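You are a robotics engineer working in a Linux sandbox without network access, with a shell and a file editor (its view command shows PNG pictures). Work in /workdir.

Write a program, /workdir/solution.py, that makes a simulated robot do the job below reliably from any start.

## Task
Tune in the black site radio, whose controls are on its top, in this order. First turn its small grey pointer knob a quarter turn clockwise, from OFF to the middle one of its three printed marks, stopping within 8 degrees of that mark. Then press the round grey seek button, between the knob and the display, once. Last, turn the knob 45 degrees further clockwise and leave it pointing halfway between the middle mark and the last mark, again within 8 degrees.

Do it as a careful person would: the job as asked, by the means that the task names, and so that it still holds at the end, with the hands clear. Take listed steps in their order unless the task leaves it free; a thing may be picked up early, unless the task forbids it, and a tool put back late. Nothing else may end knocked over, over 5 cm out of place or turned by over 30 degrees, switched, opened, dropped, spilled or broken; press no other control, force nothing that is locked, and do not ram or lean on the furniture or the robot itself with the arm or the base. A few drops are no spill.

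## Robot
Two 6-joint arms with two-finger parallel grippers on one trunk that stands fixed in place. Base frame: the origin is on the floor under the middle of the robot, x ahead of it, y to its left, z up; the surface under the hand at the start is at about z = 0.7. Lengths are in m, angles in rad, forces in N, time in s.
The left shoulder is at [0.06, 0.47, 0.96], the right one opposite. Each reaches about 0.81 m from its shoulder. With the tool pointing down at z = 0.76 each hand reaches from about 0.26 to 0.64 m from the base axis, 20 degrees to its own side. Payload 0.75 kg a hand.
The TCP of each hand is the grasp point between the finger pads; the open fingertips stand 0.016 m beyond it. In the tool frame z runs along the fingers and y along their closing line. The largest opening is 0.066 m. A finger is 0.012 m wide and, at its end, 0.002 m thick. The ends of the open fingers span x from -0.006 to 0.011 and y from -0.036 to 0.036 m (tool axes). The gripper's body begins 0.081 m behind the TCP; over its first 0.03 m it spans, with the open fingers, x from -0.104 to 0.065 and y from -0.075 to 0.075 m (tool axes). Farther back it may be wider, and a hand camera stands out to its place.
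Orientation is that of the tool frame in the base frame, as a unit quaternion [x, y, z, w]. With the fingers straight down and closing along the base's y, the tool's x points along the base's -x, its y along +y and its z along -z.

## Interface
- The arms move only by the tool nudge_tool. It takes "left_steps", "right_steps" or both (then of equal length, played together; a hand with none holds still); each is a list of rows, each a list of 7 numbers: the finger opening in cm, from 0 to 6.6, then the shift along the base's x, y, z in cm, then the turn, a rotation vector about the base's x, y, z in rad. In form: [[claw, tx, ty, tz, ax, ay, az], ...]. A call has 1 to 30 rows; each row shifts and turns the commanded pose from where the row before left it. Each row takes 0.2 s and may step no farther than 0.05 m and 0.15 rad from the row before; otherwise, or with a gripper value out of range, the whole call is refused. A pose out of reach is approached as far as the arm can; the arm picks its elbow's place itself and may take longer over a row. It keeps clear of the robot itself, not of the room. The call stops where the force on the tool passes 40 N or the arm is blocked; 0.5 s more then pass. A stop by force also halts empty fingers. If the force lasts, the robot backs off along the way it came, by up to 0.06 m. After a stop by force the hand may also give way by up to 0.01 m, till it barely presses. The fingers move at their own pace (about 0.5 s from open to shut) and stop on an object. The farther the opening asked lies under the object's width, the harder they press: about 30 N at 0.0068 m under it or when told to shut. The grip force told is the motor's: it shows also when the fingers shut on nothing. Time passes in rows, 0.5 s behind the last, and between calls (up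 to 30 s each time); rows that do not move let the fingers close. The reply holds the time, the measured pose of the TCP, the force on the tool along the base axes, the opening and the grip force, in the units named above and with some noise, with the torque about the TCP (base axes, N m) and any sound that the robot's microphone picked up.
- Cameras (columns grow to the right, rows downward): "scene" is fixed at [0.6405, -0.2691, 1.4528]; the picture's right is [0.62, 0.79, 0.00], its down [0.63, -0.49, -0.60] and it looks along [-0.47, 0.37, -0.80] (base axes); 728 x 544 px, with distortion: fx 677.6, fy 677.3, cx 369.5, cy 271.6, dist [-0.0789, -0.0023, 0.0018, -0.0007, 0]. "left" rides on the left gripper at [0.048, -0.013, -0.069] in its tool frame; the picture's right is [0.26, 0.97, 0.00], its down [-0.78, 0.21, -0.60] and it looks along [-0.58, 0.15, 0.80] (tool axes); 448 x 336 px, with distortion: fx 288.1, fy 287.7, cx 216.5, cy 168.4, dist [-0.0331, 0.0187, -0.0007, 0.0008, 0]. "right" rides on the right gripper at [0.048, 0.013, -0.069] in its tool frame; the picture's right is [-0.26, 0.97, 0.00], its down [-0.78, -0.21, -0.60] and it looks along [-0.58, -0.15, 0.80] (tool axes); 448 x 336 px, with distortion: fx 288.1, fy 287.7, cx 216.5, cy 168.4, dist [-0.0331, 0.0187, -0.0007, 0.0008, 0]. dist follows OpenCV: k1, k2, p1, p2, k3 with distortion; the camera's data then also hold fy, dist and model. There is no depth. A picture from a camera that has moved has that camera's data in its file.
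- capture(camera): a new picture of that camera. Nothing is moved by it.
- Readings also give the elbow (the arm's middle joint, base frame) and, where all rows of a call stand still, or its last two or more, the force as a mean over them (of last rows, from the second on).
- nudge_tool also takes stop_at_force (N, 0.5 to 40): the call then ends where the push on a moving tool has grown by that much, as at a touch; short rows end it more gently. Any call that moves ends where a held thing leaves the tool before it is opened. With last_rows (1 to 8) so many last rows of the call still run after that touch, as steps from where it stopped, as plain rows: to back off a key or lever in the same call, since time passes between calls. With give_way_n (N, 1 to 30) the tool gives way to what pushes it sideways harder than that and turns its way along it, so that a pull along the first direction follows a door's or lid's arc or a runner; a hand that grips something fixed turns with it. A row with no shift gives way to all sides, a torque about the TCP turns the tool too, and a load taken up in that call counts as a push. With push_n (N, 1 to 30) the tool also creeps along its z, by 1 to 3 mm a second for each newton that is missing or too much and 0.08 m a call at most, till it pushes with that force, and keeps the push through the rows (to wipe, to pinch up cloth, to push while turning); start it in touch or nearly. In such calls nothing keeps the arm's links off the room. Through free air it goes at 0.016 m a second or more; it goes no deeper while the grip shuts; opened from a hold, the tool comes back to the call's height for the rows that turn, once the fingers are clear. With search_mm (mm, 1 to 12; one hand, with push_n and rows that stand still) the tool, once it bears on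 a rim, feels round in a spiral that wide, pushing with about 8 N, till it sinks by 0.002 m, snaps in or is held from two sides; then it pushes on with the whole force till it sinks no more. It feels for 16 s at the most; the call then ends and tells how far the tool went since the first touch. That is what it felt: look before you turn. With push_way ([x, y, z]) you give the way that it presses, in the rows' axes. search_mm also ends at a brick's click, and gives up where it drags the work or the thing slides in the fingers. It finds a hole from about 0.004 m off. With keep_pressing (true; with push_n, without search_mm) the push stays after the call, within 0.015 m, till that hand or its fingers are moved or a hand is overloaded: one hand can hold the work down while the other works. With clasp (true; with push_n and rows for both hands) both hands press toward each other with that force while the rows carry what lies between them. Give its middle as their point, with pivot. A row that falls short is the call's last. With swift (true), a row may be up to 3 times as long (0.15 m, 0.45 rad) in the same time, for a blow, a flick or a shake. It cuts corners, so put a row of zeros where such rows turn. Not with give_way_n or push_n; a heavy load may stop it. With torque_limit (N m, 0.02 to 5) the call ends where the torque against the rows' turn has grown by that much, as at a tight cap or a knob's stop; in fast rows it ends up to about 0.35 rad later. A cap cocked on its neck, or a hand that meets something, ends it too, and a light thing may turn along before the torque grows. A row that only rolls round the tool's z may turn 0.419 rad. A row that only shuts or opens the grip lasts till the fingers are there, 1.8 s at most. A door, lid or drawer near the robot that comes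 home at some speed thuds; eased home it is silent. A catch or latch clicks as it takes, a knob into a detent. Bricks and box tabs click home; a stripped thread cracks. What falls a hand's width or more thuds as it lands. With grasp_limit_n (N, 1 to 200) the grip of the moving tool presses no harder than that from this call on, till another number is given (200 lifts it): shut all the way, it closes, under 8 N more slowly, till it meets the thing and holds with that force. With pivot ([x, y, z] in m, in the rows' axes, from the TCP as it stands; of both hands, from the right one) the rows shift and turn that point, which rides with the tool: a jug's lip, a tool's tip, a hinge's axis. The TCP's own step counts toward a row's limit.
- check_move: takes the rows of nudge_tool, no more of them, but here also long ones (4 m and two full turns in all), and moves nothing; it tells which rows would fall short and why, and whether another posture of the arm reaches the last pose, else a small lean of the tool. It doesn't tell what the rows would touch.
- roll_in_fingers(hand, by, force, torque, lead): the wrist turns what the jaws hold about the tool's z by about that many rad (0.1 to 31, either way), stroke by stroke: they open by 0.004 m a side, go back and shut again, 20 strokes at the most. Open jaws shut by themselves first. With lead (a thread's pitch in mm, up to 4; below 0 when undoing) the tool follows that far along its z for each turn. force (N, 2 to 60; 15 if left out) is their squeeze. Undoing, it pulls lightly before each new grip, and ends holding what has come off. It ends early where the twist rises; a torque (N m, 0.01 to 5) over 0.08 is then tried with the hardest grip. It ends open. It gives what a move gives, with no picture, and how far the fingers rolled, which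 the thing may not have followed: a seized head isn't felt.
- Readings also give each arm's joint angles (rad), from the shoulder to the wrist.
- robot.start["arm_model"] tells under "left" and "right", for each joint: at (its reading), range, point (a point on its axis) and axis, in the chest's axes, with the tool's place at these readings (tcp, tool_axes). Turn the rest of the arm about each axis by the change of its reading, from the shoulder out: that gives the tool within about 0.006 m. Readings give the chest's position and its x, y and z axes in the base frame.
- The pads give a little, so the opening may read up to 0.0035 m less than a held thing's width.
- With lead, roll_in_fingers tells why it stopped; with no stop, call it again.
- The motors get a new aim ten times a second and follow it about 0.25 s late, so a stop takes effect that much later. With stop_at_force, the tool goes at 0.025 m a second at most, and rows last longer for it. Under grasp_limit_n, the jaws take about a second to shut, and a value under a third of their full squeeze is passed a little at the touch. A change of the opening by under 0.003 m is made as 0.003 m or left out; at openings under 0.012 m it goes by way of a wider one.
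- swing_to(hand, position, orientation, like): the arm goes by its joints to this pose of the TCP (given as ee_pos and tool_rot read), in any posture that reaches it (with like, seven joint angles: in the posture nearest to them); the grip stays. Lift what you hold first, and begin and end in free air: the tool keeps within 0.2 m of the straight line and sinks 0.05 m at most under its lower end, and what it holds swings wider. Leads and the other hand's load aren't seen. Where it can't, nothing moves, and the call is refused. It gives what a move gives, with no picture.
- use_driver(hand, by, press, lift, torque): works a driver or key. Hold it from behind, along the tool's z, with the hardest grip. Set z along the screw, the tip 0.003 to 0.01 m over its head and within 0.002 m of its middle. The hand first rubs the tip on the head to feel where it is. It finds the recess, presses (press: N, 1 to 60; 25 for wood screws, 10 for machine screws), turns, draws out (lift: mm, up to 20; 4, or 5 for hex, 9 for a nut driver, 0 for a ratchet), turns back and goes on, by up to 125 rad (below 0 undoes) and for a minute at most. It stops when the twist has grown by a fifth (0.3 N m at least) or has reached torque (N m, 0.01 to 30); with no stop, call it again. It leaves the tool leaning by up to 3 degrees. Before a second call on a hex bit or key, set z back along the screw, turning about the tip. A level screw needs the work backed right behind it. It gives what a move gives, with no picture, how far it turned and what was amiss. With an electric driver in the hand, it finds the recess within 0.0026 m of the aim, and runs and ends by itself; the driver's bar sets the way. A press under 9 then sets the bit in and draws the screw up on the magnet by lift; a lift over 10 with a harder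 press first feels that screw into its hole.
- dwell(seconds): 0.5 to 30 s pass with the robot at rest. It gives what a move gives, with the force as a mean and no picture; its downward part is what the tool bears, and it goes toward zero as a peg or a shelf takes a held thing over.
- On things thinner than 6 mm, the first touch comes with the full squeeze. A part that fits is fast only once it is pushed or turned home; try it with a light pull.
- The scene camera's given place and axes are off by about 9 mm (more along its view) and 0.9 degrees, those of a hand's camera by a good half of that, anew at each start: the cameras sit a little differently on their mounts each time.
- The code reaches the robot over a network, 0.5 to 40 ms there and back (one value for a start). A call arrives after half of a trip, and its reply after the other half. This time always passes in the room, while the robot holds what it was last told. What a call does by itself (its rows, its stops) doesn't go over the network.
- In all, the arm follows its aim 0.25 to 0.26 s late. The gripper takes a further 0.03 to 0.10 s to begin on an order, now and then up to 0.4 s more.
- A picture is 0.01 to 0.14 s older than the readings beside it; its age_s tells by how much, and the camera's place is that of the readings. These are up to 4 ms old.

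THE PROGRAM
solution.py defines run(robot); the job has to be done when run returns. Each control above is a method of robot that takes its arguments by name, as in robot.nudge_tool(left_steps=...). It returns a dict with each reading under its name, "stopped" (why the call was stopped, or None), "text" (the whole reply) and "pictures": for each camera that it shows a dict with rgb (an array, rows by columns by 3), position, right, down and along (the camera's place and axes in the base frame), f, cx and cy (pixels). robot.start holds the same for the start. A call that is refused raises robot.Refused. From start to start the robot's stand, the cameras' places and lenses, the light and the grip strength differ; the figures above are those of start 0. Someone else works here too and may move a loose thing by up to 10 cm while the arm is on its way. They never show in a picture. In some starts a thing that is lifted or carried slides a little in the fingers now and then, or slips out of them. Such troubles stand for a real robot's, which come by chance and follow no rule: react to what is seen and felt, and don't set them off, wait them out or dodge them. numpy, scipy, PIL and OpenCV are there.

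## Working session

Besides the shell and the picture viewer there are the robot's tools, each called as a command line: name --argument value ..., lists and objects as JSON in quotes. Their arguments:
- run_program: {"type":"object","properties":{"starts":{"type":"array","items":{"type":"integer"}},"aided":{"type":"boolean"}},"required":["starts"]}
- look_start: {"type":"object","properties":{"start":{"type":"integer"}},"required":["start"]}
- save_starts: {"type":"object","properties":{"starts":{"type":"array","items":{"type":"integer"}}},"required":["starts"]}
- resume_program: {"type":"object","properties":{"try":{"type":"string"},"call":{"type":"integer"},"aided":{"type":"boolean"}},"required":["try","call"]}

Start 0 reads:
time: 0.0
left_ee_pos: [0.2771, 0.0858, 1.0641]
left_tool_rot: [0.001, 1.0, 0.005, -0.003]
left_force: [0.1, -0.3, 0.8]
left_torque: [0.01, 0.04, -0.01]
left_width: 0.0659
left_finger_force: 0.0
left_joint angles: [1.056, 0.3, 0.0, 1.154, 0.0, 1.698, 1.054]
left_elbow: [0.132, 0.343, 1.2291]
right_ee_pos: [0.3219, -0.1479, 1.0563]
right_tool_rot: [0.001, 1.0, -0.005, -0.003]
right_force: [-0.2, 0.2, -0.3]
right_torque: [0.06, -0.02, 0.02]
right_width: 0.0659
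right_finger_force: 0.2
right_joint angles: [0.888, 0.199, 0.0, 1.325, -0.002, 1.63, 0.888]
right_elbow: [0.1342, -0.3791, 1.2419]
chest position: [0.0002, -0.0, 0.96]
chest axes: [[1.0, -0.0004, 0.0], [0.0004, 1.0, 0.0], [0.0, 0.0, 1.0]]
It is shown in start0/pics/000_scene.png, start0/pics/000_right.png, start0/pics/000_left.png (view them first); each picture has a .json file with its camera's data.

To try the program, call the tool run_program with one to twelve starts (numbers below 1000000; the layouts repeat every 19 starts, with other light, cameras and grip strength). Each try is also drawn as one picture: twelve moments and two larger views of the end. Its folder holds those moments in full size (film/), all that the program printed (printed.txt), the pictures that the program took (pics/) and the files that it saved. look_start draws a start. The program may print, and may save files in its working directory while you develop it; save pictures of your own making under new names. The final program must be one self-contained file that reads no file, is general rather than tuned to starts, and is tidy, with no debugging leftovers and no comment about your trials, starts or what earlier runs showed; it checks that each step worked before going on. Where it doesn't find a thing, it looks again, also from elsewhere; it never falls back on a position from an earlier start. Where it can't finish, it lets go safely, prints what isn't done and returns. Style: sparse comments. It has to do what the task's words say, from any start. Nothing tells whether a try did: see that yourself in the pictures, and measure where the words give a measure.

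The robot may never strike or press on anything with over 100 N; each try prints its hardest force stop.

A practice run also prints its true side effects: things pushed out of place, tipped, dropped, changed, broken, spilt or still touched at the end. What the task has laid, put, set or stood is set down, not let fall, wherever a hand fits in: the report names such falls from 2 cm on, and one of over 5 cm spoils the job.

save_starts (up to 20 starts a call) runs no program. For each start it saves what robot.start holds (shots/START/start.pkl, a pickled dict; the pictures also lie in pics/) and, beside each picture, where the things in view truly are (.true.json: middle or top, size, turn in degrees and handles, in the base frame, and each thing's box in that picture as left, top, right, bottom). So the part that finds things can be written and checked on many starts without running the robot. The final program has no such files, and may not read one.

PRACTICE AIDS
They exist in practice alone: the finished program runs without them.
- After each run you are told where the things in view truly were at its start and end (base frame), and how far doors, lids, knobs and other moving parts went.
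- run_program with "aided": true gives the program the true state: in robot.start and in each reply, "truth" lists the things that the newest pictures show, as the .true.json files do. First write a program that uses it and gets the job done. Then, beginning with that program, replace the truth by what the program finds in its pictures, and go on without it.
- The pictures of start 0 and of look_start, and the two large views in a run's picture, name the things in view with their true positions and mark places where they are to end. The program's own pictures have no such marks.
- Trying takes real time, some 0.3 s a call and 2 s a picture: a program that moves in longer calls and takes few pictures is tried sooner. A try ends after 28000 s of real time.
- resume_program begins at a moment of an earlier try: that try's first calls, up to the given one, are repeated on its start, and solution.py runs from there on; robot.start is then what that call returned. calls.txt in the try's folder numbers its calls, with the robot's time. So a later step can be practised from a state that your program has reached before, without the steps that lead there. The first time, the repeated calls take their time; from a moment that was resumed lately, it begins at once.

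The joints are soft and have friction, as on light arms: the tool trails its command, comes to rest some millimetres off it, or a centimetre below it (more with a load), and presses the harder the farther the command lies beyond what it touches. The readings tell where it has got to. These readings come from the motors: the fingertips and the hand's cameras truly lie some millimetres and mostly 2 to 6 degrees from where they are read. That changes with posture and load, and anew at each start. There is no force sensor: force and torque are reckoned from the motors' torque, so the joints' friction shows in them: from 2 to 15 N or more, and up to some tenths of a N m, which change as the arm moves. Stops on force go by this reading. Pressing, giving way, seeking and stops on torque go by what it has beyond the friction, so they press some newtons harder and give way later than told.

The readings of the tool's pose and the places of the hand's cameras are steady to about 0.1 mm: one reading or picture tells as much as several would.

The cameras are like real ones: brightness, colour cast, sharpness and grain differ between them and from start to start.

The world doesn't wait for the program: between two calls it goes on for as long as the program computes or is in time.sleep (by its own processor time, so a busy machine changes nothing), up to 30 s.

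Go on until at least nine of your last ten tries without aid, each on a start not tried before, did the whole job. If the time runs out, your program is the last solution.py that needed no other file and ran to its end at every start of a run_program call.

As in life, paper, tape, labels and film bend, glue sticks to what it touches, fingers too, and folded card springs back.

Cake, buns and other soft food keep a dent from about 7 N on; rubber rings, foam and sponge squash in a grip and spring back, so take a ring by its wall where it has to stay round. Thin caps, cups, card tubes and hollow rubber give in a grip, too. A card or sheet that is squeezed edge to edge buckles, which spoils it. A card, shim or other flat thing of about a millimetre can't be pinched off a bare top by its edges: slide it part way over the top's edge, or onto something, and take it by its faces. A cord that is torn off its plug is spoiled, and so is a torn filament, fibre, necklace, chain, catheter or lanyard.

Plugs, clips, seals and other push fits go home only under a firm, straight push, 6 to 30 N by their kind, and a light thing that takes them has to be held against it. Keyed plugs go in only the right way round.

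```bash
cd /workdir; ls -laR . | head -50; cat start0/pics/*.json; nproc; python3 -c "import cv2,scipy,numpy;print(cv2.__version__,scipy.__version__,numpy.__version__)"; pip list 2>/dev/null
```

```text
.:
total 16
drwxr-xr-x  4 agent agent 4096 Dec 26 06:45 .
drwxr-xr-x 22 root  root  4096 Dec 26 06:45 ..
drwxr-xr-x  2 agent agent 4096 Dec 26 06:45 pics
drwxr-xr-x  3 agent agent 4096 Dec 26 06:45 start0

./pics:
total 8
drwxr-xr-x 2 agent agent 4096 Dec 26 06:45 .
drwxr-xr-x 4 agent agent 4096 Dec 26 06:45 ..

./start0:
total 12
drwxr-xr-x 3 agent agent 4096 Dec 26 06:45 .
drwxr-xr-x 4 agent agent 4096 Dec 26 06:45 ..
drwxr-xr-x 2 agent agent 4096 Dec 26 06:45 pics

./start0/pics:
total 808
drwxr-xr-x 2 agent agent   4096 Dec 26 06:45 .
drwxr-xr-x 3 agent agent   4096 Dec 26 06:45 ..
-rw-r--r-- 1 agent agent    274 Jan  1  1970 000_left.json
-rw-r--r-- 1 agent agent 178851 Jan  1  1970 000_left.png
-rw-r--r-- 1 agent agent    280 Jan  1  1970 000_right.json
-rw-r--r-- 1 agent agent 166630 Jan  1  1970 000_right.png
-rw-r--r-- 1 agent agent    278 Jan  1  1970 000_scene.json
-rw-r--r-- 1 agent agent 456611 Jan  1  1970 000_scene.png
{"position": [0.2289, 0.0726, 1.1332], "right": [-0.2541, 0.9671, 0.009], "down": [0.7784, 0.199, 0.5954], "along": [0.574, 0.1583, -0.8034], "f": 288.1, "cx": 216.5, "cy": 168.4, "fy": 287.7, "dist": [-0.0331, 0.0187, -0.0007, 0.0008, 0], "model": "radial", "age_s": 0.029}{"position": [0.2745, -0.1339, 1.1254], "right": [0.2569, 0.9664, -0.0122], "down": [0.7785, -0.1994, 0.5951], "along": [0.5726, -0.1624, -0.8035], "f": 288.1, "cx": 216.5, "cy": 168.4, "fy": 287.7, "dist": [-0.0331, 0.0187, -0.0007, 0.0008, 0], "model": "radial", "age_s": 0.021}{"position": [0.6405, -0.2691, 1.4528], "right": [0.6168, 0.7872, 0.0], "down": [0.6302, -0.4938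, -0.5992], "along": [-0.4717, 0.3696, -0.8006], "f": 677.6, "cx": 369.5, "cy": 271.6, "fy": 677.3, "dist": [-0.0789, -0.0023, 0.0018, -0.0007, 0], "model": "radial", "age_s": 0.071}2
4.12.0 1.16.1 2.3.5
```

View /workdir/start0/pics/000_scene.png

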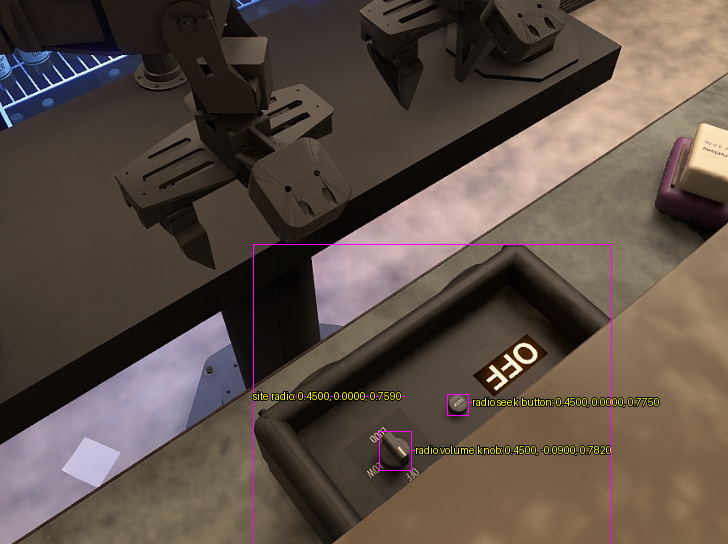

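View /workdir/start0/pics/000_right.png

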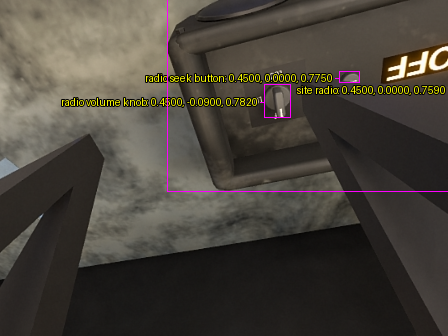

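View /workdir/start0/pics/000_left.png

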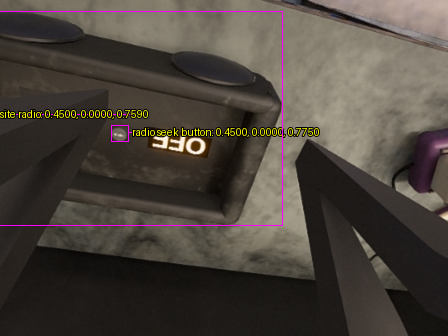

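save_starts --starts '[0,1,2,3,4,5,6,7,8,9,10,11,12,13,14,15,16,17,18]'

```text
shots/0: start.pkl, pics/000_scene.true.json, pics/000_right.true.json, pics/000_left.true.json
shots/1: start.pkl, pics/000_scene.true.json, pics/000_right.true.json, pics/000_left.true.json
shots/2: start.pkl, pics/000_scene.true.json, pics/000_right.true.json, pics/000_left.true.json
shots/3: start.pkl, pics/000_scene.true.json, pics/000_right.true.json, pics/000_left.true.json
shots/4: start.pkl, pics/000_scene.true.json, pics/000_right.true.json, pics/000_left.true.json
shots/5: start.pkl, pics/000_scene.true.json, pics/000_right.true.json, pics/000_left.true.json
shots/6: start.pkl, pics/000_scene.true.json, pics/000_right.true.json, pics/000_left.true.json
shots/7: start.pkl, pics/000_scene.true.json, pics/000_right.true.json, pics/000_left.true.json
shots/8: start.pkl, pics/000_scene.true.json, pics/000_right.true.json, pics/000_left.true.json
shots/9: start.pkl, pics/000_scene.true.json, pics/000_right.true.json, pics/000_left.true.json
shots/10: start.pkl, pics/000_scene.true.json, pics/000_right.true.json, pics/000_left.true.json
shots/11: start.pkl, pics/000_scene.true.json, pics/000_right.true.json, pics/000_left.true.json
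shots/12: start.pkl, pics/000_scene.true.json, pics/000_right.true.json, pics/000_left.true.json
shots/13: start.pkl, pics/000_scene.true.json, pics/000_right.true.json, pics/000_left.true.json
shots/14: start.pkl, pics/000_scene.true.json, pics/000_right.true.json, pics/000_left.true.json
shots/15: start.pkl, pics/000_scene.true.json, pics/000_right.true.json, pics/000_left.true.json
shots/16: start.pkl, pics/000_scene.true.json, pics/000_right.true.json, pics/000_left.true.json
shots/17: start.pkl, pics/000_scene.true.json, pics/000_right.true.json, pics/000_left.true.json
shots/18: start.pkl, pics/000_scene.true.json, pics/000_right.true.json, pics/000_left.true.json
```

```bash
cd /workdir; ls shots/0 shots/0/pics; cat shots/0/pics/000_scene.true.json; echo; python3 -c "
import pickle,pprint
d=pickle.load(open('shots/0/start.pkl','rb'))
for k,v in d.items():
    if k=='pictures':
        for c,p in v.items(): print(c,{a:(b if a!='rgb' else b.shape) for a,b in p.items()})
    else: print(k,v)
"
python3 -c "
import json
for s in range(19):
    print(s)
    seen={}
    for c in ['scene','left','right']:
        t=json.load(open(f'shots/{s}/pics/000_{c}.true.json'))
        print('  ',c,str(t)[:0])
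" | head -3
```

```text
shots/0:
pics
start.pkl

shots/0/pics:
000_left.json
000_left.png
000_left.true.json
000_right.json
000_right.png
000_right.true.json
000_scene.json
000_scene.png
000_scene.true.json
{"time_s": 0.0, "things": [{"name": "radio volume knob", "centre": [0.45, -0.09, 0.782], "handles": [[0.45, -0.09, 0.789]], "moves": "turns", "axis": [0.0, 0.0, -1.0], "pivot": [0.45, -0.09, 0.77], "now": 0.0, "shut_open": [0.0, 180.0], "box": [379, 431, 411, 470]}, {"name": "radio seek button", "centre": [0.45, 0.0, 0.775], "handles": [[0.45, 0.0, 0.779]], "moves": "slides", "axis": [0.0, 0.0, -1.0], "now": -0.0, "shut_open": [0.0, 0.004], "box": [447, 394, 468, 415]}, {"name": "site radio", "centre": [0.45, 0.0, 0.759], "size": [0.4, 0.22, 0.118], "yaw": -90.0, "tilt": 0, "foot_top_z": [0.7, 0.818], "box": [253, 244, 611, 548]}]}
stopped None
text time: 0.0
left_ee_pos: [0.2771, 0.0858, 1.0641]
left_tool_rot: [0.001, 1.0, 0.005, -0.003]
left_force: [0.1, -0.3, 0.8]
left_torque: [0.01, 0.04, -0.01]
left_width: 0.0659
left_finger_force: 0.0
left_joint angles: [1.056, 0.3, 0.0, 1.154, 0.0, 1.698, 1.054]
left_elbow: [0.132, 0.343, 1.2291]
right_ee_pos: [0.3219, -0.1479, 1.0563]
right_tool_rot: [0.001, 1.0, -0.005, -0.003]
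right_force: [-0.2, 0.2, -0.3]
right_torque: [0.06, -0.02, 0.02]
right_width: 0.0659
right_finger_force: 0.2
right_joint angles: [0.888, 0.199, 0.0, 1.325, -0.002, 1.63, 0.888]
right_elbow: [0.1342, -0.3791, 1.2419]
chest position: [0.0002, -0.0, 0.96]
chest axes: [[1.0, -0.0004, 0.0], [0.0004, 1.0, 0.0], [0.0, 0.0, 1.0]]
time 0.0
left_ee_pos [0.2771, 0.0858, 1.0641]
left_tool_rot [0.001, 1.0, 0.005, -0.003]
left_force [0.1, -0.3, 0.8]
left_torque [0.01, 0.04, -0.01]
left_width 0.0659
left_finger_force 0.0
left_joint angles [1.056, 0.3, 0.0, 1.154, 0.0, 1.698, 1.054]
left_elbow [0.132, 0.343, 1.2291]
right_ee_pos [0.3219, -0.1479, 1.0563]
right_tool_rot [0.001, 1.0, -0.005, -0.003]
right_force [-0.2, 0.2, -0.3]
right_torque [0.06, -0.02, 0.02]
right_width 0.0659
right_finger_force 0.2
right_joint angles [0.888, 0.199, 0.0, 1.325, -0.002, 1.63, 0.888]
right_elbow [0.1342, -0.3791, 1.2419]
chest position [0.0002, -0.0, 0.96]
chest axes [[1.0, -0.0004, 0.0], [0.0004, 1.0, 0.0], [0.0, 0.0, 1.0]]
scene {'position': array([ 0.6405, -0.2691,  1.4528]), 'right': array([0.6168, 0.7872, 0.    ]), 'down': array([ 0.6302, -0.4938, -0.5992]), 'along': array([-0.4717,  0.3696, -0.8006]), 'f': 677.6, 'cx': 369.5, 'cy': 271.6, 'fy': 677.3, 'dist': array([-0.0789, -0.0023,  0.0018, -0.0007,  0.    ]), 'model': 'radial', 'age_s': 0.071, 'rgb': (544, 728, 3)}
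right {'position': array([ 0.2745, -0.1339,  1.1254]), 'right': array([ 0.2569,  0.9664, -0.0122]), 'down': array([ 0.7785, -0.1994,  0.5951]), 'along': array([ 0.5726, -0.1624, -0.8035]), 'f': 288.1, 'cx': 216.5, 'cy': 168.4, 'fy': 287.7, 'dist': array([-0.0331,  0.0187, -0.0007,  0.0008,  0.    ]), 'model': 'radial', 'age_s': 0.021, 'rgb': (336, 448, 3)}
left {'position': array([0.2289, 0.0726, 1.1332]), 'right': array([-0.2541,  0.9671,  0.009 ]), 'down': array([0.7784, 0.199 , 0.5954]), 'along': array([ 0.574 ,  0.1583, -0.8034]), 'f': 288.1, 'cx': 216.5, 'cy': 168.4, 'fy': 287.7, 'dist': array([-0.0331,  0.0187, -0.0007,  0.0008,  0.    ]), 'model': 'radial', 'age_s': 0.029, 'rgb': (336, 448, 3)}
arm_model {'left': {'at': [1.05645, 0.2995, 0.0, 1.15454, -0.00017, 1.69873, 1.054], 'range': [[-3.05433, 3.05433], [-1.81514, 1.22173], [0.0, 0.0], [0.03491, 3.10669], [-3.05433, 3.05433], [-1.8326, 2.19911], [-3.05433, 3.05433]], 'point': [[0.06, 0.47, -0.0481], [0.06, 0.47, 0.0], [0.06, 0.47, 0.0], [0.1315, 0.3434, 0.2691], [0.2292, 0.1705, 0.2924], [0.2781, 0.084, 0.3041], [0.2775, 0.085, 0.1993]], 'axis': [[0.0, 0.0, -1.0], [0.8706, 0.4919, 0.0], [0.0, 0.0, 0.0], [0.8706, 0.4919, 0.0], [-0.4886, 0.8647, -0.1166], [0.8706, 0.4919, 0.0001], [0.0053, -0.0097, 0.9999]], 'slides': [False, False, False, False, False, False, False], 'tcp': [0.2771, 0.0859, 0.1043], 'tool_axes': [[-1.0, 0.0016, 0.0046], [0.0017, 1.0, 0.0097], [-0.0045, 0.0097, -0.9999]]}, 'right': {'at': [0.88855, 0.19967, 0.0, 1.32436, -0.00122, 1.62944, 0.88872], 'range': [[-3.05433, 3.05433], [-1.81514, 1.22173], [0.0, 0.0], [0.03491, 3.10669], [-3.05433, 3.05433], [-1.8326, 2.19911], [-3.05433, 3.05433]], 'point': [[0.06, -0.47, -0.048], [0.06, -0.47, 0.0], [0.06, -0.47, 0.0], [0.1343, -0.3785, 0.2822], [0.2603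, -0.2234, 0.2916], [0.3233, -0.1459, 0.2962], [0.3226, -0.1469, 0.1915]], 'axis': [[0.0, 0.0, 1.0], [-0.7762, 0.6305, 0.0], [0.0, 0.0, 0.0], [-0.7762, 0.6305, 0.0], [0.6298, 0.7753, 0.0467], [-0.7762, 0.6305, -0.0012], [-0.0066, -0.01, -0.9999]], 'slides': [False, False, False, False, False, False, False], 'tcp': [0.322, -0.1479, 0.0965], 'tool_axes': [[-1.0, 0.001, 0.0058], [0.0009, 1.0, -0.01], [-0.0058, -0.01, -0.9999]]}}
0
   scene 
   left 
```

```bash
cd /workdir; python3 -c "
import json,pickle
for s in range(19):
    d=pickle.load(open(f'shots/{s}/start.pkl','rb'))
    print(s,d['left_ee_pos'],d['right_ee_pos'],d['chest position'],d['scene']['position'] if 'scene' in d else d['pictures']['scene']['position'])
    seen={}
    for c in ['scene','left','right']:
        t=json.load(open(f'shots/{s}/pics/000_{c}.true.json'))
        for th in t['things']:
            seen.setdefault(th['name'],[th,[]])[1].append(c)
    for n,(th,c) in seen.items(): print('    ',n,th['centre'],th.get('size',''),th.get('yaw',''),th.get('handles',''),th.get('pivot',''),th.get('shut_open',''),c)
"
python3 -c "
from PIL import Image
for part,rng in enumerate([range(0,6),range(6,12),range(12,19)]):
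    rng=list(rng)
    W=Image.new('RGB',(728*3,544*((len(rng)+2)//3)))
    for i,s in enumerate(rng):
        W.paste(Image.open(f'shots/{s}/pics/000_scene.png'),(728*(i%3),544*(i//3)))
    W.save(f'/tmp/scene{part}.png')
W=Image.new('RGB',(448*4,336*5))
for part in range(2):
    W=Image.new('RGB',(448*4,336*5))
    for i,s in enumerate(range(part*10,min(19,part*10+10))):
        W.paste(Image.open(f'shots/{s}/pics/000_right.png'),(896*(i%2),336*(i//2)))
        W.paste(Image.open(f'shots/{s}/pics/000_left.png'),(896*(i%2)+448,336*(i//2)))
    W.save(f'/tmp/hands{part}.png')
"
```

```text
0 [0.2771, 0.0858, 1.0641] [0.3219, -0.1479, 1.0563] [0.0002, -0.0, 0.96] [ 0.6405 -0.2691  1.4528]
     radio volume knob [0.45, -0.09, 0.782]   [[0.45, -0.09, 0.789]] [0.45, -0.09, 0.77] [0.0, 180.0] ['scene', 'left', 'right']
     radio seek button [0.45, 0.0, 0.775]   [[0.45, 0.0, 0.779]]  [0.0, 0.004] ['scene', 'left', 'right']
     site radio [0.45, 0.0, 0.759] [0.4, 0.22, 0.118] -90.0    ['scene', 'left', 'right']
1 [0.334, 0.1184, 1.0505] [0.3726, -0.19, 1.0232] [0.0001, 0.0001, 0.9599] [ 0.0656 -0.3629  1.4037]
     radio volume knob [0.5, -0.09, 0.782]   [[0.5, -0.09, 0.789]] [0.5, -0.09, 0.77] [0.0, 180.0] ['scene', 'left', 'right']
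     radio seek button [0.5, 0.0, 0.775]   [[0.5, 0.0, 0.779]]  [0.0, 0.004] ['scene', 'left', 'right']
     site radio [0.5, 0.0, 0.759] [0.4, 0.22, 0.118] -90.0    ['scene', 'left', 'right']
2 [0.3366, 0.1097, 1.014] [0.3948, -0.1371, 0.9765] [0.0, -0.0001, 0.9602] [0.6452 0.3829 1.3768]
     radio volume knob [0.5, -0.04, 0.782]   [[0.5, -0.04, 0.789]] [0.5, -0.04, 0.77] [0.0, 180.0] ['scene', 'left', 'right']
     radio seek button [0.5, 0.05, 0.775]   [[0.5, 0.05, 0.779]]  [0.0, 0.004] ['scene', 'left', 'right']
     site radio [0.5, 0.05, 0.759] [0.4, 0.22, 0.118] -90.0    ['scene', 'left', 'right']
3 [0.3378, 0.1047, 1.0126] [0.3709, -0.1939, 1.0131] [0.0, 0.0001, 0.96] [0.3264 0.4937 1.2943]
     radio volume knob [0.45, -0.09, 0.782]   [[0.45, -0.09, 0.789]] [0.45, -0.09, 0.77] [0.0, 180.0] ['scene', 'left', 'right']
     radio seek button [0.45, 0.0, 0.775]   [[0.45, 0.0, 0.779]]  [0.0, 0.004] ['scene', 'left', 'right']
     site radio [0.45, 0.0, 0.759] [0.4, 0.22, 0.118] -90.0    ['scene', 'left', 'right']
4 [0.272, 0.1009, 1.068] [0.3231, -0.1441, 1.0129] [0.0001, 0.0, 0.9601] [ 0.8074 -0.5332  1.6646]
     radio volume knob [0.5, -0.09, 0.782]   [[0.5, -0.09, 0.789]] [0.5, -0.09, 0.77] [0.0, 180.0] ['scene', 'left', 'right']
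     radio seek button [0.5, 0.0, 0.775]   [[0.5, 0.0, 0.779]]  [0.0, 0.004] ['scene', 'left', 'right']
     site radio [0.5, 0.0, 0.759] [0.4, 0.22, 0.118] -90.0    ['scene', 'left', 'right']
5 [0.3294, 0.1291, 1.0014] [0.3371, -0.1088, 1.0157] [-0.0001, 0.0001, 0.9599] [0.6757 0.4637 1.2926]
     radio volume knob [0.5, -0.04, 0.782]   [[0.5, -0.04, 0.789]] [0.5, -0.04, 0.77] [0.0, 180.0] ['scene', 'left', 'right']
     radio seek button [0.5, 0.05, 0.775]   [[0.5, 0.05, 0.779]]  [0.0, 0.004] ['scene', 'left', 'right']
     site radio [0.5, 0.05, 0.759] [0.4, 0.22, 0.118] -90.0    ['scene', 'left', 'right']
6 [0.3316, 0.1244, 1.0098] [0.3239, -0.1429, 1.0213] [0.0001, 0.0001, 0.96] [ 0.6523 -0.3376  1.4032]
     radio volume knob [0.45, -0.09, 0.782]   [[0.45, -0.09, 0.789]] [0.45, -0.09, 0.77] [0.0, 180.0] ['scene', 'left', 'right']
     radio seek button [0.45, 0.0, 0.775]   [[0.45, 0.0, 0.779]]  [0.0, 0.004] ['scene', 'left', 'right']
     site radio [0.45, 0.0, 0.759] [0.4, 0.22, 0.118] -90.0    ['scene', 'left', 'right']
7 [0.2826, 0.0674, 1.0506] [0.3667, -0.2013, 1.0296] [0.0002, 0.0, 0.9599] [ 0.5097 -0.4754  1.4294]
     radio volume knob [0.5, -0.09, 0.782]   [[0.5, -0.09, 0.789]] [0.5, -0.09, 0.77] [0.0, 180.0] ['scene', 'left', 'right']
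     radio seek button [0.5, 0.0, 0.775]   [[0.5, 0.0, 0.779]]  [0.0, 0.004] ['scene', 'left', 'right']
     site radio [0.5, 0.0, 0.759] [0.4, 0.22, 0.118] -90.0    ['scene', 'left', 'right']
8 [0.4159, 0.2326, 1.0036] [0.2655, -0.1179, 1.0688] [-0.0, -0.0001, 0.96] [0.6815 0.4085 1.4376]
     radio volume knob [0.5, -0.04, 0.782]   [[0.5, -0.04, 0.789]] [0.5, -0.04, 0.77] [0.0, 180.0] ['scene', 'left', 'right']
     radio seek button [0.5, 0.05, 0.775]   [[0.5, 0.05, 0.779]]  [0.0, 0.004] ['scene', 'left', 'right']
     site radio [0.5, 0.05, 0.759] [0.4, 0.22, 0.118] -90.0    ['scene', 'left', 'right']
9 [0.2705, 0.1046, 1.0713] [0.2663, -0.1153, 1.071] [0.0001, 0.0001, 0.96] [ 0.6652 -0.339   1.3911]
     radio volume knob [0.45, -0.09, 0.782]   [[0.45, -0.09, 0.789]] [0.45, -0.09, 0.77] [0.0, 180.0] ['scene', 'left', 'right']
     radio seek button [0.45, 0.0, 0.775]   [[0.45, 0.0, 0.779]]  [0.0, 0.004] ['scene', 'left', 'right']
     site radio [0.45, 0.0, 0.759] [0.4, 0.22, 0.118] -90.0    ['scene', 'left', 'right']
10 [0.3306, 0.1269, 0.982] [0.3684, -0.1974, 1.0242] [-0.0, 0.0, 0.96] [-0.0017 -0.4052  1.3132]
     radio volume knob [0.5, -0.09, 0.782]   [[0.5, -0.09, 0.789]] [0.5, -0.09, 0.77] [0.0, 180.0] ['scene', 'left', 'right']
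     radio seek button [0.5, 0.0, 0.775]   [[0.5, 0.0, 0.779]]  [0.0, 0.004] ['scene', 'left', 'right']
     site radio [0.5, 0.0, 0.759] [0.4, 0.22, 0.118] -90.0    ['scene', 'left', 'right']
11 [0.273, 0.0983, 1.0722] [0.3771, -0.1794, 0.977] [-0.0001, -0.0002, 0.9599] [0.6299 0.3937 1.363 ]
     radio volume knob [0.5, -0.04, 0.782]   [[0.5, -0.04, 0.789]] [0.5, -0.04, 0.77] [0.0, 180.0] ['scene', 'left', 'right']
     radio seek button [0.5, 0.05, 0.775]   [[0.5, 0.05, 0.779]]  [0.0, 0.004] ['scene', 'left', 'right']
     site radio [0.5, 0.05, 0.759] [0.4, 0.22, 0.118] -90.0    ['scene', 'left', 'right']
12 [0.3362, 0.1126, 1.0285] [0.3813, -0.1721, 0.9926] [-0.0001, -0.0001, 0.96] [0.8387 0.3463 1.7476]
     radio volume knob [0.5, -0.04, 0.782]   [[0.5, -0.04, 0.789]] [0.5, -0.04, 0.77] [0.0, 180.0] ['scene', 'left', 'right']
     radio seek button [0.5, 0.05, 0.775]   [[0.5, 0.05, 0.779]]  [0.0, 0.004] ['scene', 'left', 'right']
     site radio [0.5, 0.05, 0.759] [0.4, 0.22, 0.118] -90.0    ['scene', 'left', 'right']
13 [0.3313, 0.1243, 1.0288] [0.2634, -0.1208, 1.0711] [0.0, 0.0, 0.9598] [ 0.5949 -0.4979  1.294 ]
     radio volume knob [0.5, -0.04, 0.782]   [[0.5, -0.04, 0.789]] [0.5, -0.04, 0.77] [0.0, 180.0] ['scene', 'left', 'right']
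     radio seek button [0.5, 0.05, 0.775]   [[0.5, 0.05, 0.779]]  [0.0, 0.004] ['scene', 'left', 'right']
     site radio [0.5, 0.05, 0.759] [0.4, 0.22, 0.118] -90.0    ['scene', 'left', 'right']
14 [0.3333, 0.1212, 1.0546] [0.3768, -0.1794, 0.9808] [-0.0001, 0.0, 0.9601] [0.7103 0.2188 1.4441]
     radio volume knob [0.5, -0.04, 0.782]   [[0.5, -0.04, 0.789]] [0.5, -0.04, 0.77] [0.0, 180.0] ['scene', 'left', 'right']
     radio seek button [0.5, 0.05, 0.775]   [[0.5, 0.05, 0.779]]  [0.0, 0.004] ['scene', 'left', 'right']
     site radio [0.5, 0.05, 0.759] [0.4, 0.22, 0.118] -90.0    ['scene', 'left', 'right']
15 [0.324, 0.1437, 1.0303] [0.2761, -0.0876, 1.0564] [0.0002, -0.0001, 0.9599] [0.6167 0.3337 1.4594]
     radio volume knob [0.5, -0.04, 0.782]   [[0.5, -0.04, 0.789]] [0.5, -0.04, 0.77] [0.0, 180.0] ['scene', 'left', 'right']
     radio seek button [0.5, 0.05, 0.775]   [[0.5, 0.05, 0.779]]  [0.0, 0.004] ['scene', 'left', 'right']
     site radio [0.5, 0.05, 0.759] [0.4, 0.22, 0.118] -90.0    ['scene', 'left', 'right']
16 [0.3915, 0.1476, 0.953] [0.3383, -0.1047, 1.039] [-0.0001, 0.0, 0.9601] [0.6125 0.4642 1.3508]
     radio volume knob [0.5, -0.04, 0.782]   [[0.5, -0.04, 0.789]] [0.5, -0.04, 0.77] [0.0, 180.0] ['scene', 'left', 'right']
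     radio seek button [0.5, 0.05, 0.775]   [[0.5, 0.05, 0.779]]  [0.0, 0.004] ['scene', 'left', 'right']
     site radio [0.5, 0.05, 0.759] [0.4, 0.22, 0.118] -90.0    ['scene', 'left', 'right']
17 [0.3289, 0.1312, 1.0213] [0.2761, -0.0883, 1.0669] [0.0001, 0.0001, 0.9601] [ 0.62   -0.3516  1.4108]
     radio volume knob [0.5, -0.04, 0.782]   [[0.5, -0.04, 0.789]] [0.5, -0.04, 0.77] [0.0, 180.0] ['scene', 'left', 'right']
     radio seek button [0.5, 0.05, 0.775]   [[0.5, 0.05, 0.779]]  [0.0, 0.004] ['scene', 'left', 'right']
     site radio [0.5, 0.05, 0.759] [0.4, 0.22, 0.118] -90.0    ['scene', 'left', 'right']
18 [0.2748, 0.0917, 1.0667] [0.3288, -0.1313, 1.0406] [0.0, -0.0001, 0.96] [ 0.2664 -0.5541  1.2843]
     radio volume knob [0.5, -0.04, 0.782]   [[0.5, -0.04, 0.789]] [0.5, -0.04, 0.77] [0.0, 180.0] ['scene', 'left', 'right']
     radio seek button [0.5, 0.05, 0.775]   [[0.5, 0.05, 0.779]]  [0.0, 0.004] ['scene', 'left', 'right']
     site radio [0.5, 0.05, 0.759] [0.4, 0.22, 0.118] -90.0    ['scene', 'left', 'right']
```

View /tmp/scene0.png

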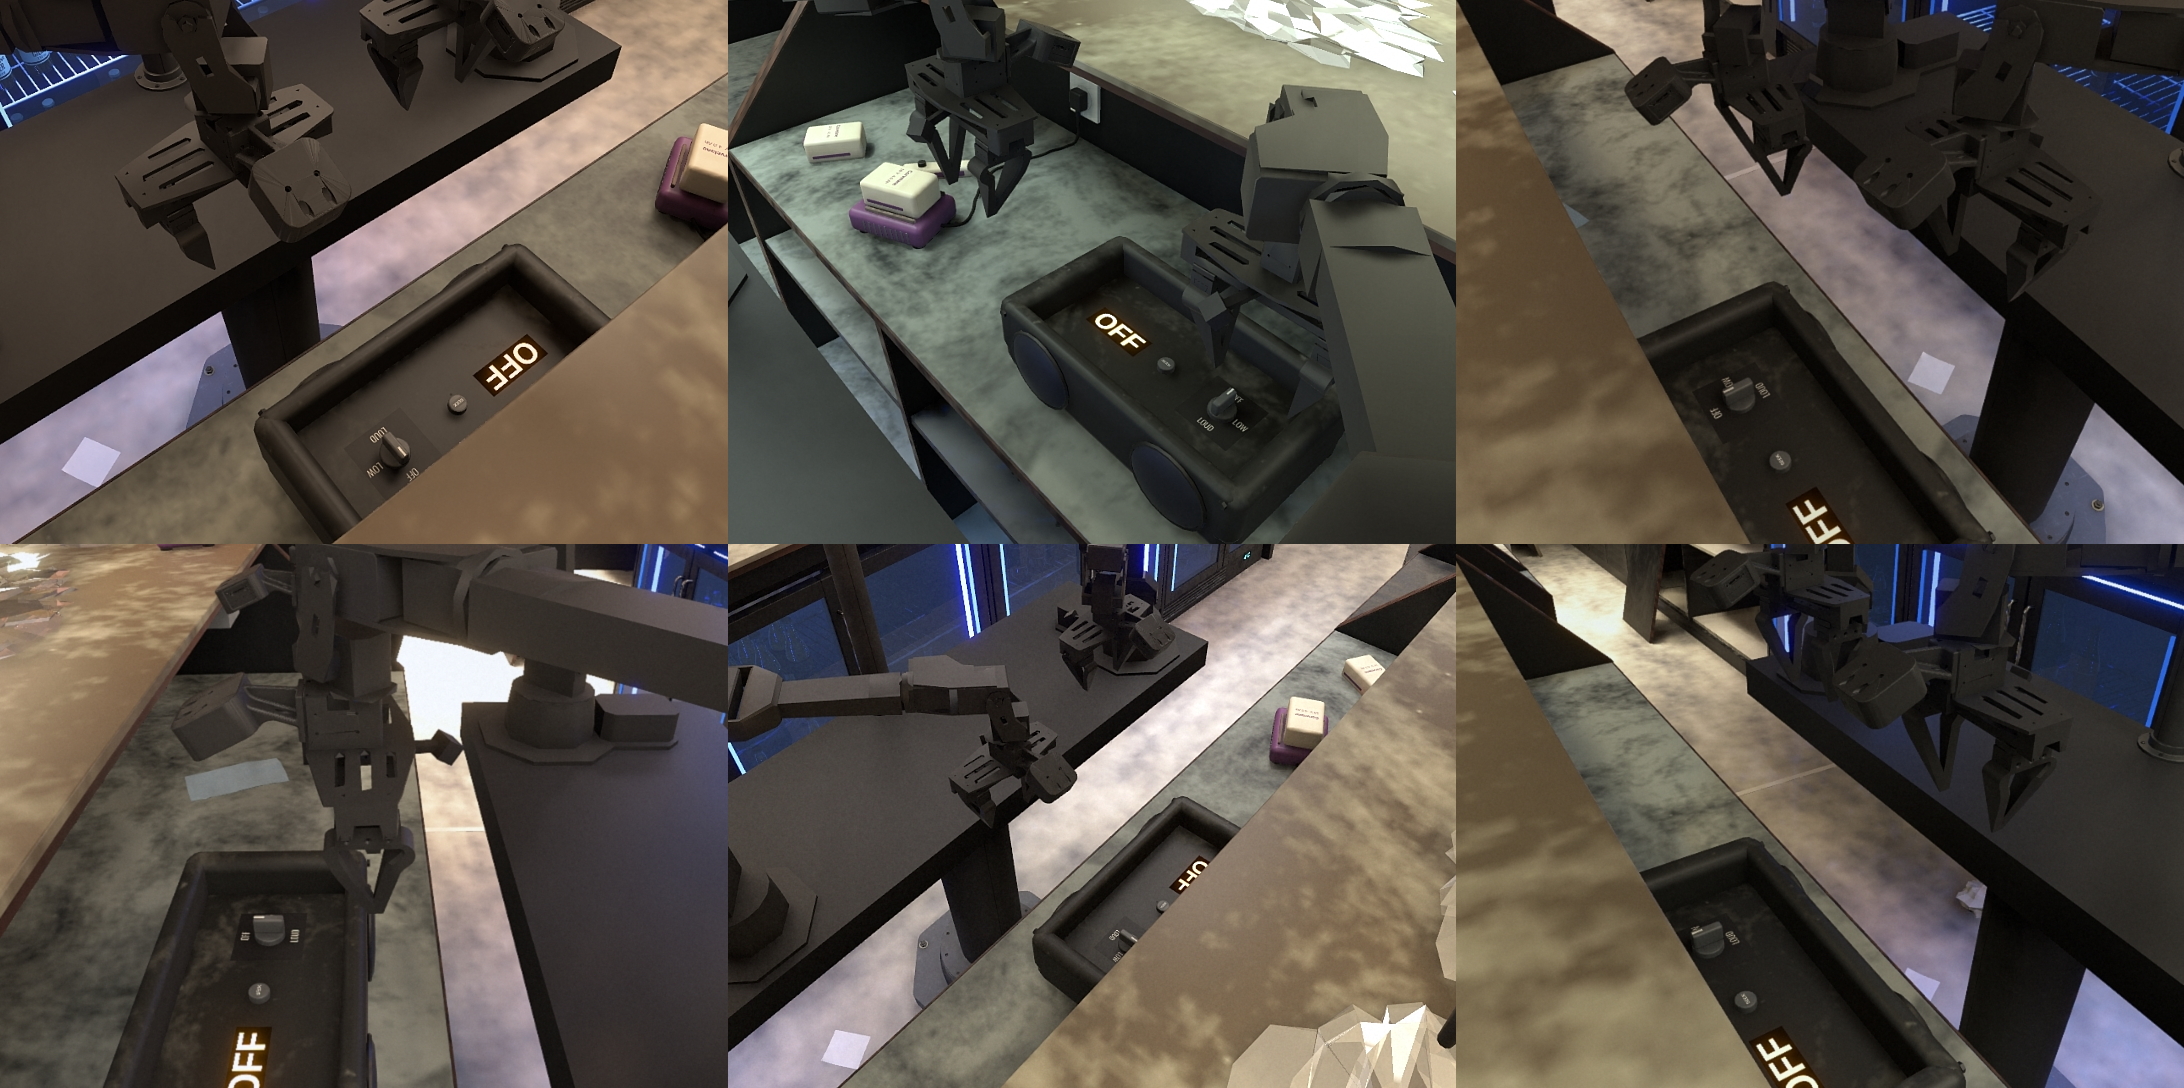

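View /tmp/hands0.png

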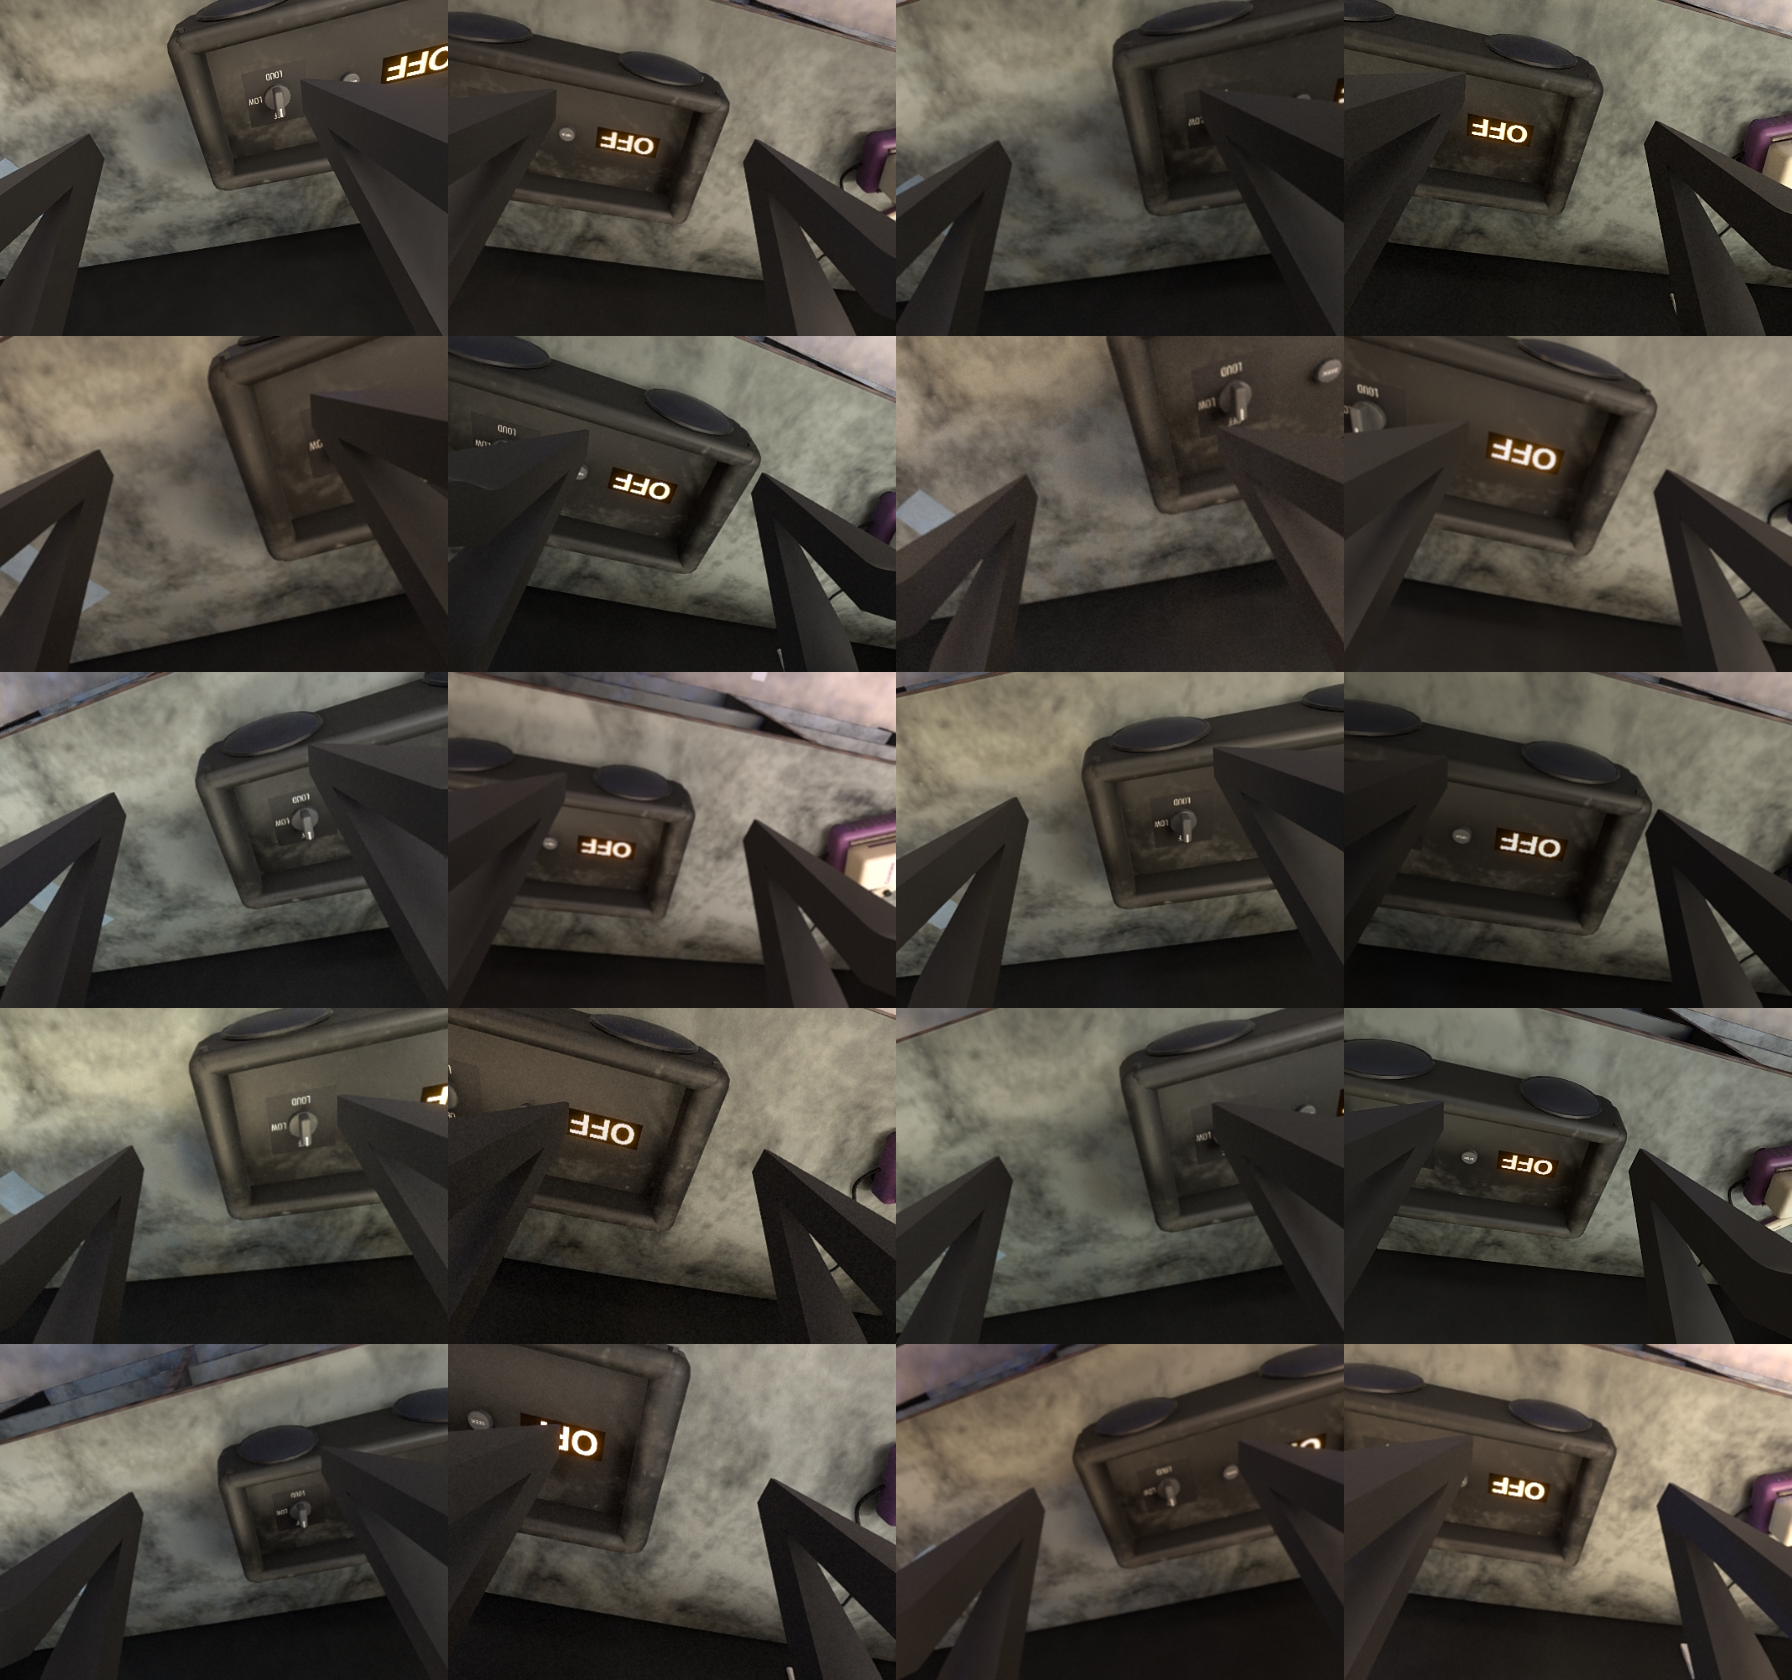

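```bash
cd /workdir; python3 -c "
from PIL import Image
import json
W=Image.new('RGB',(1600,1000))
i=0
for s,c in [(0,'scene'),(1,'scene'),(2,'scene'),(3,'scene'),(6,'right'),(3,'right'),(9,'scene'),(13,'scene')]:
    t=json.load(open(f'shots/{s}/pics/000_{c}.true.json'))
    b=[th['box'] for th in t['things'] if 'knob' in th['name']][0]
    cx,cy=(b[0]+b[2])//2,(b[1]+b[3])//2
    W.paste(Image.open(f'shots/{s}/pics/000_{c}.png').crop((cx-40,cy-50,cx+40,cy+50)).point(lambda v:min(255,int(v*1.6))).resize((400,500),Image.BICUBIC),(400*(i%4),500*(i//4)))
    i+=1
W.save('/tmp/knobs.png')
Image.open('/tmp/scene1.png').resize((1456,725)).save('/tmp/scene1.png')
Image.open('/tmp/scene2.png').resize((1456,1088)).save('/tmp/scene2.png')
"
```

```text
(no output)
```

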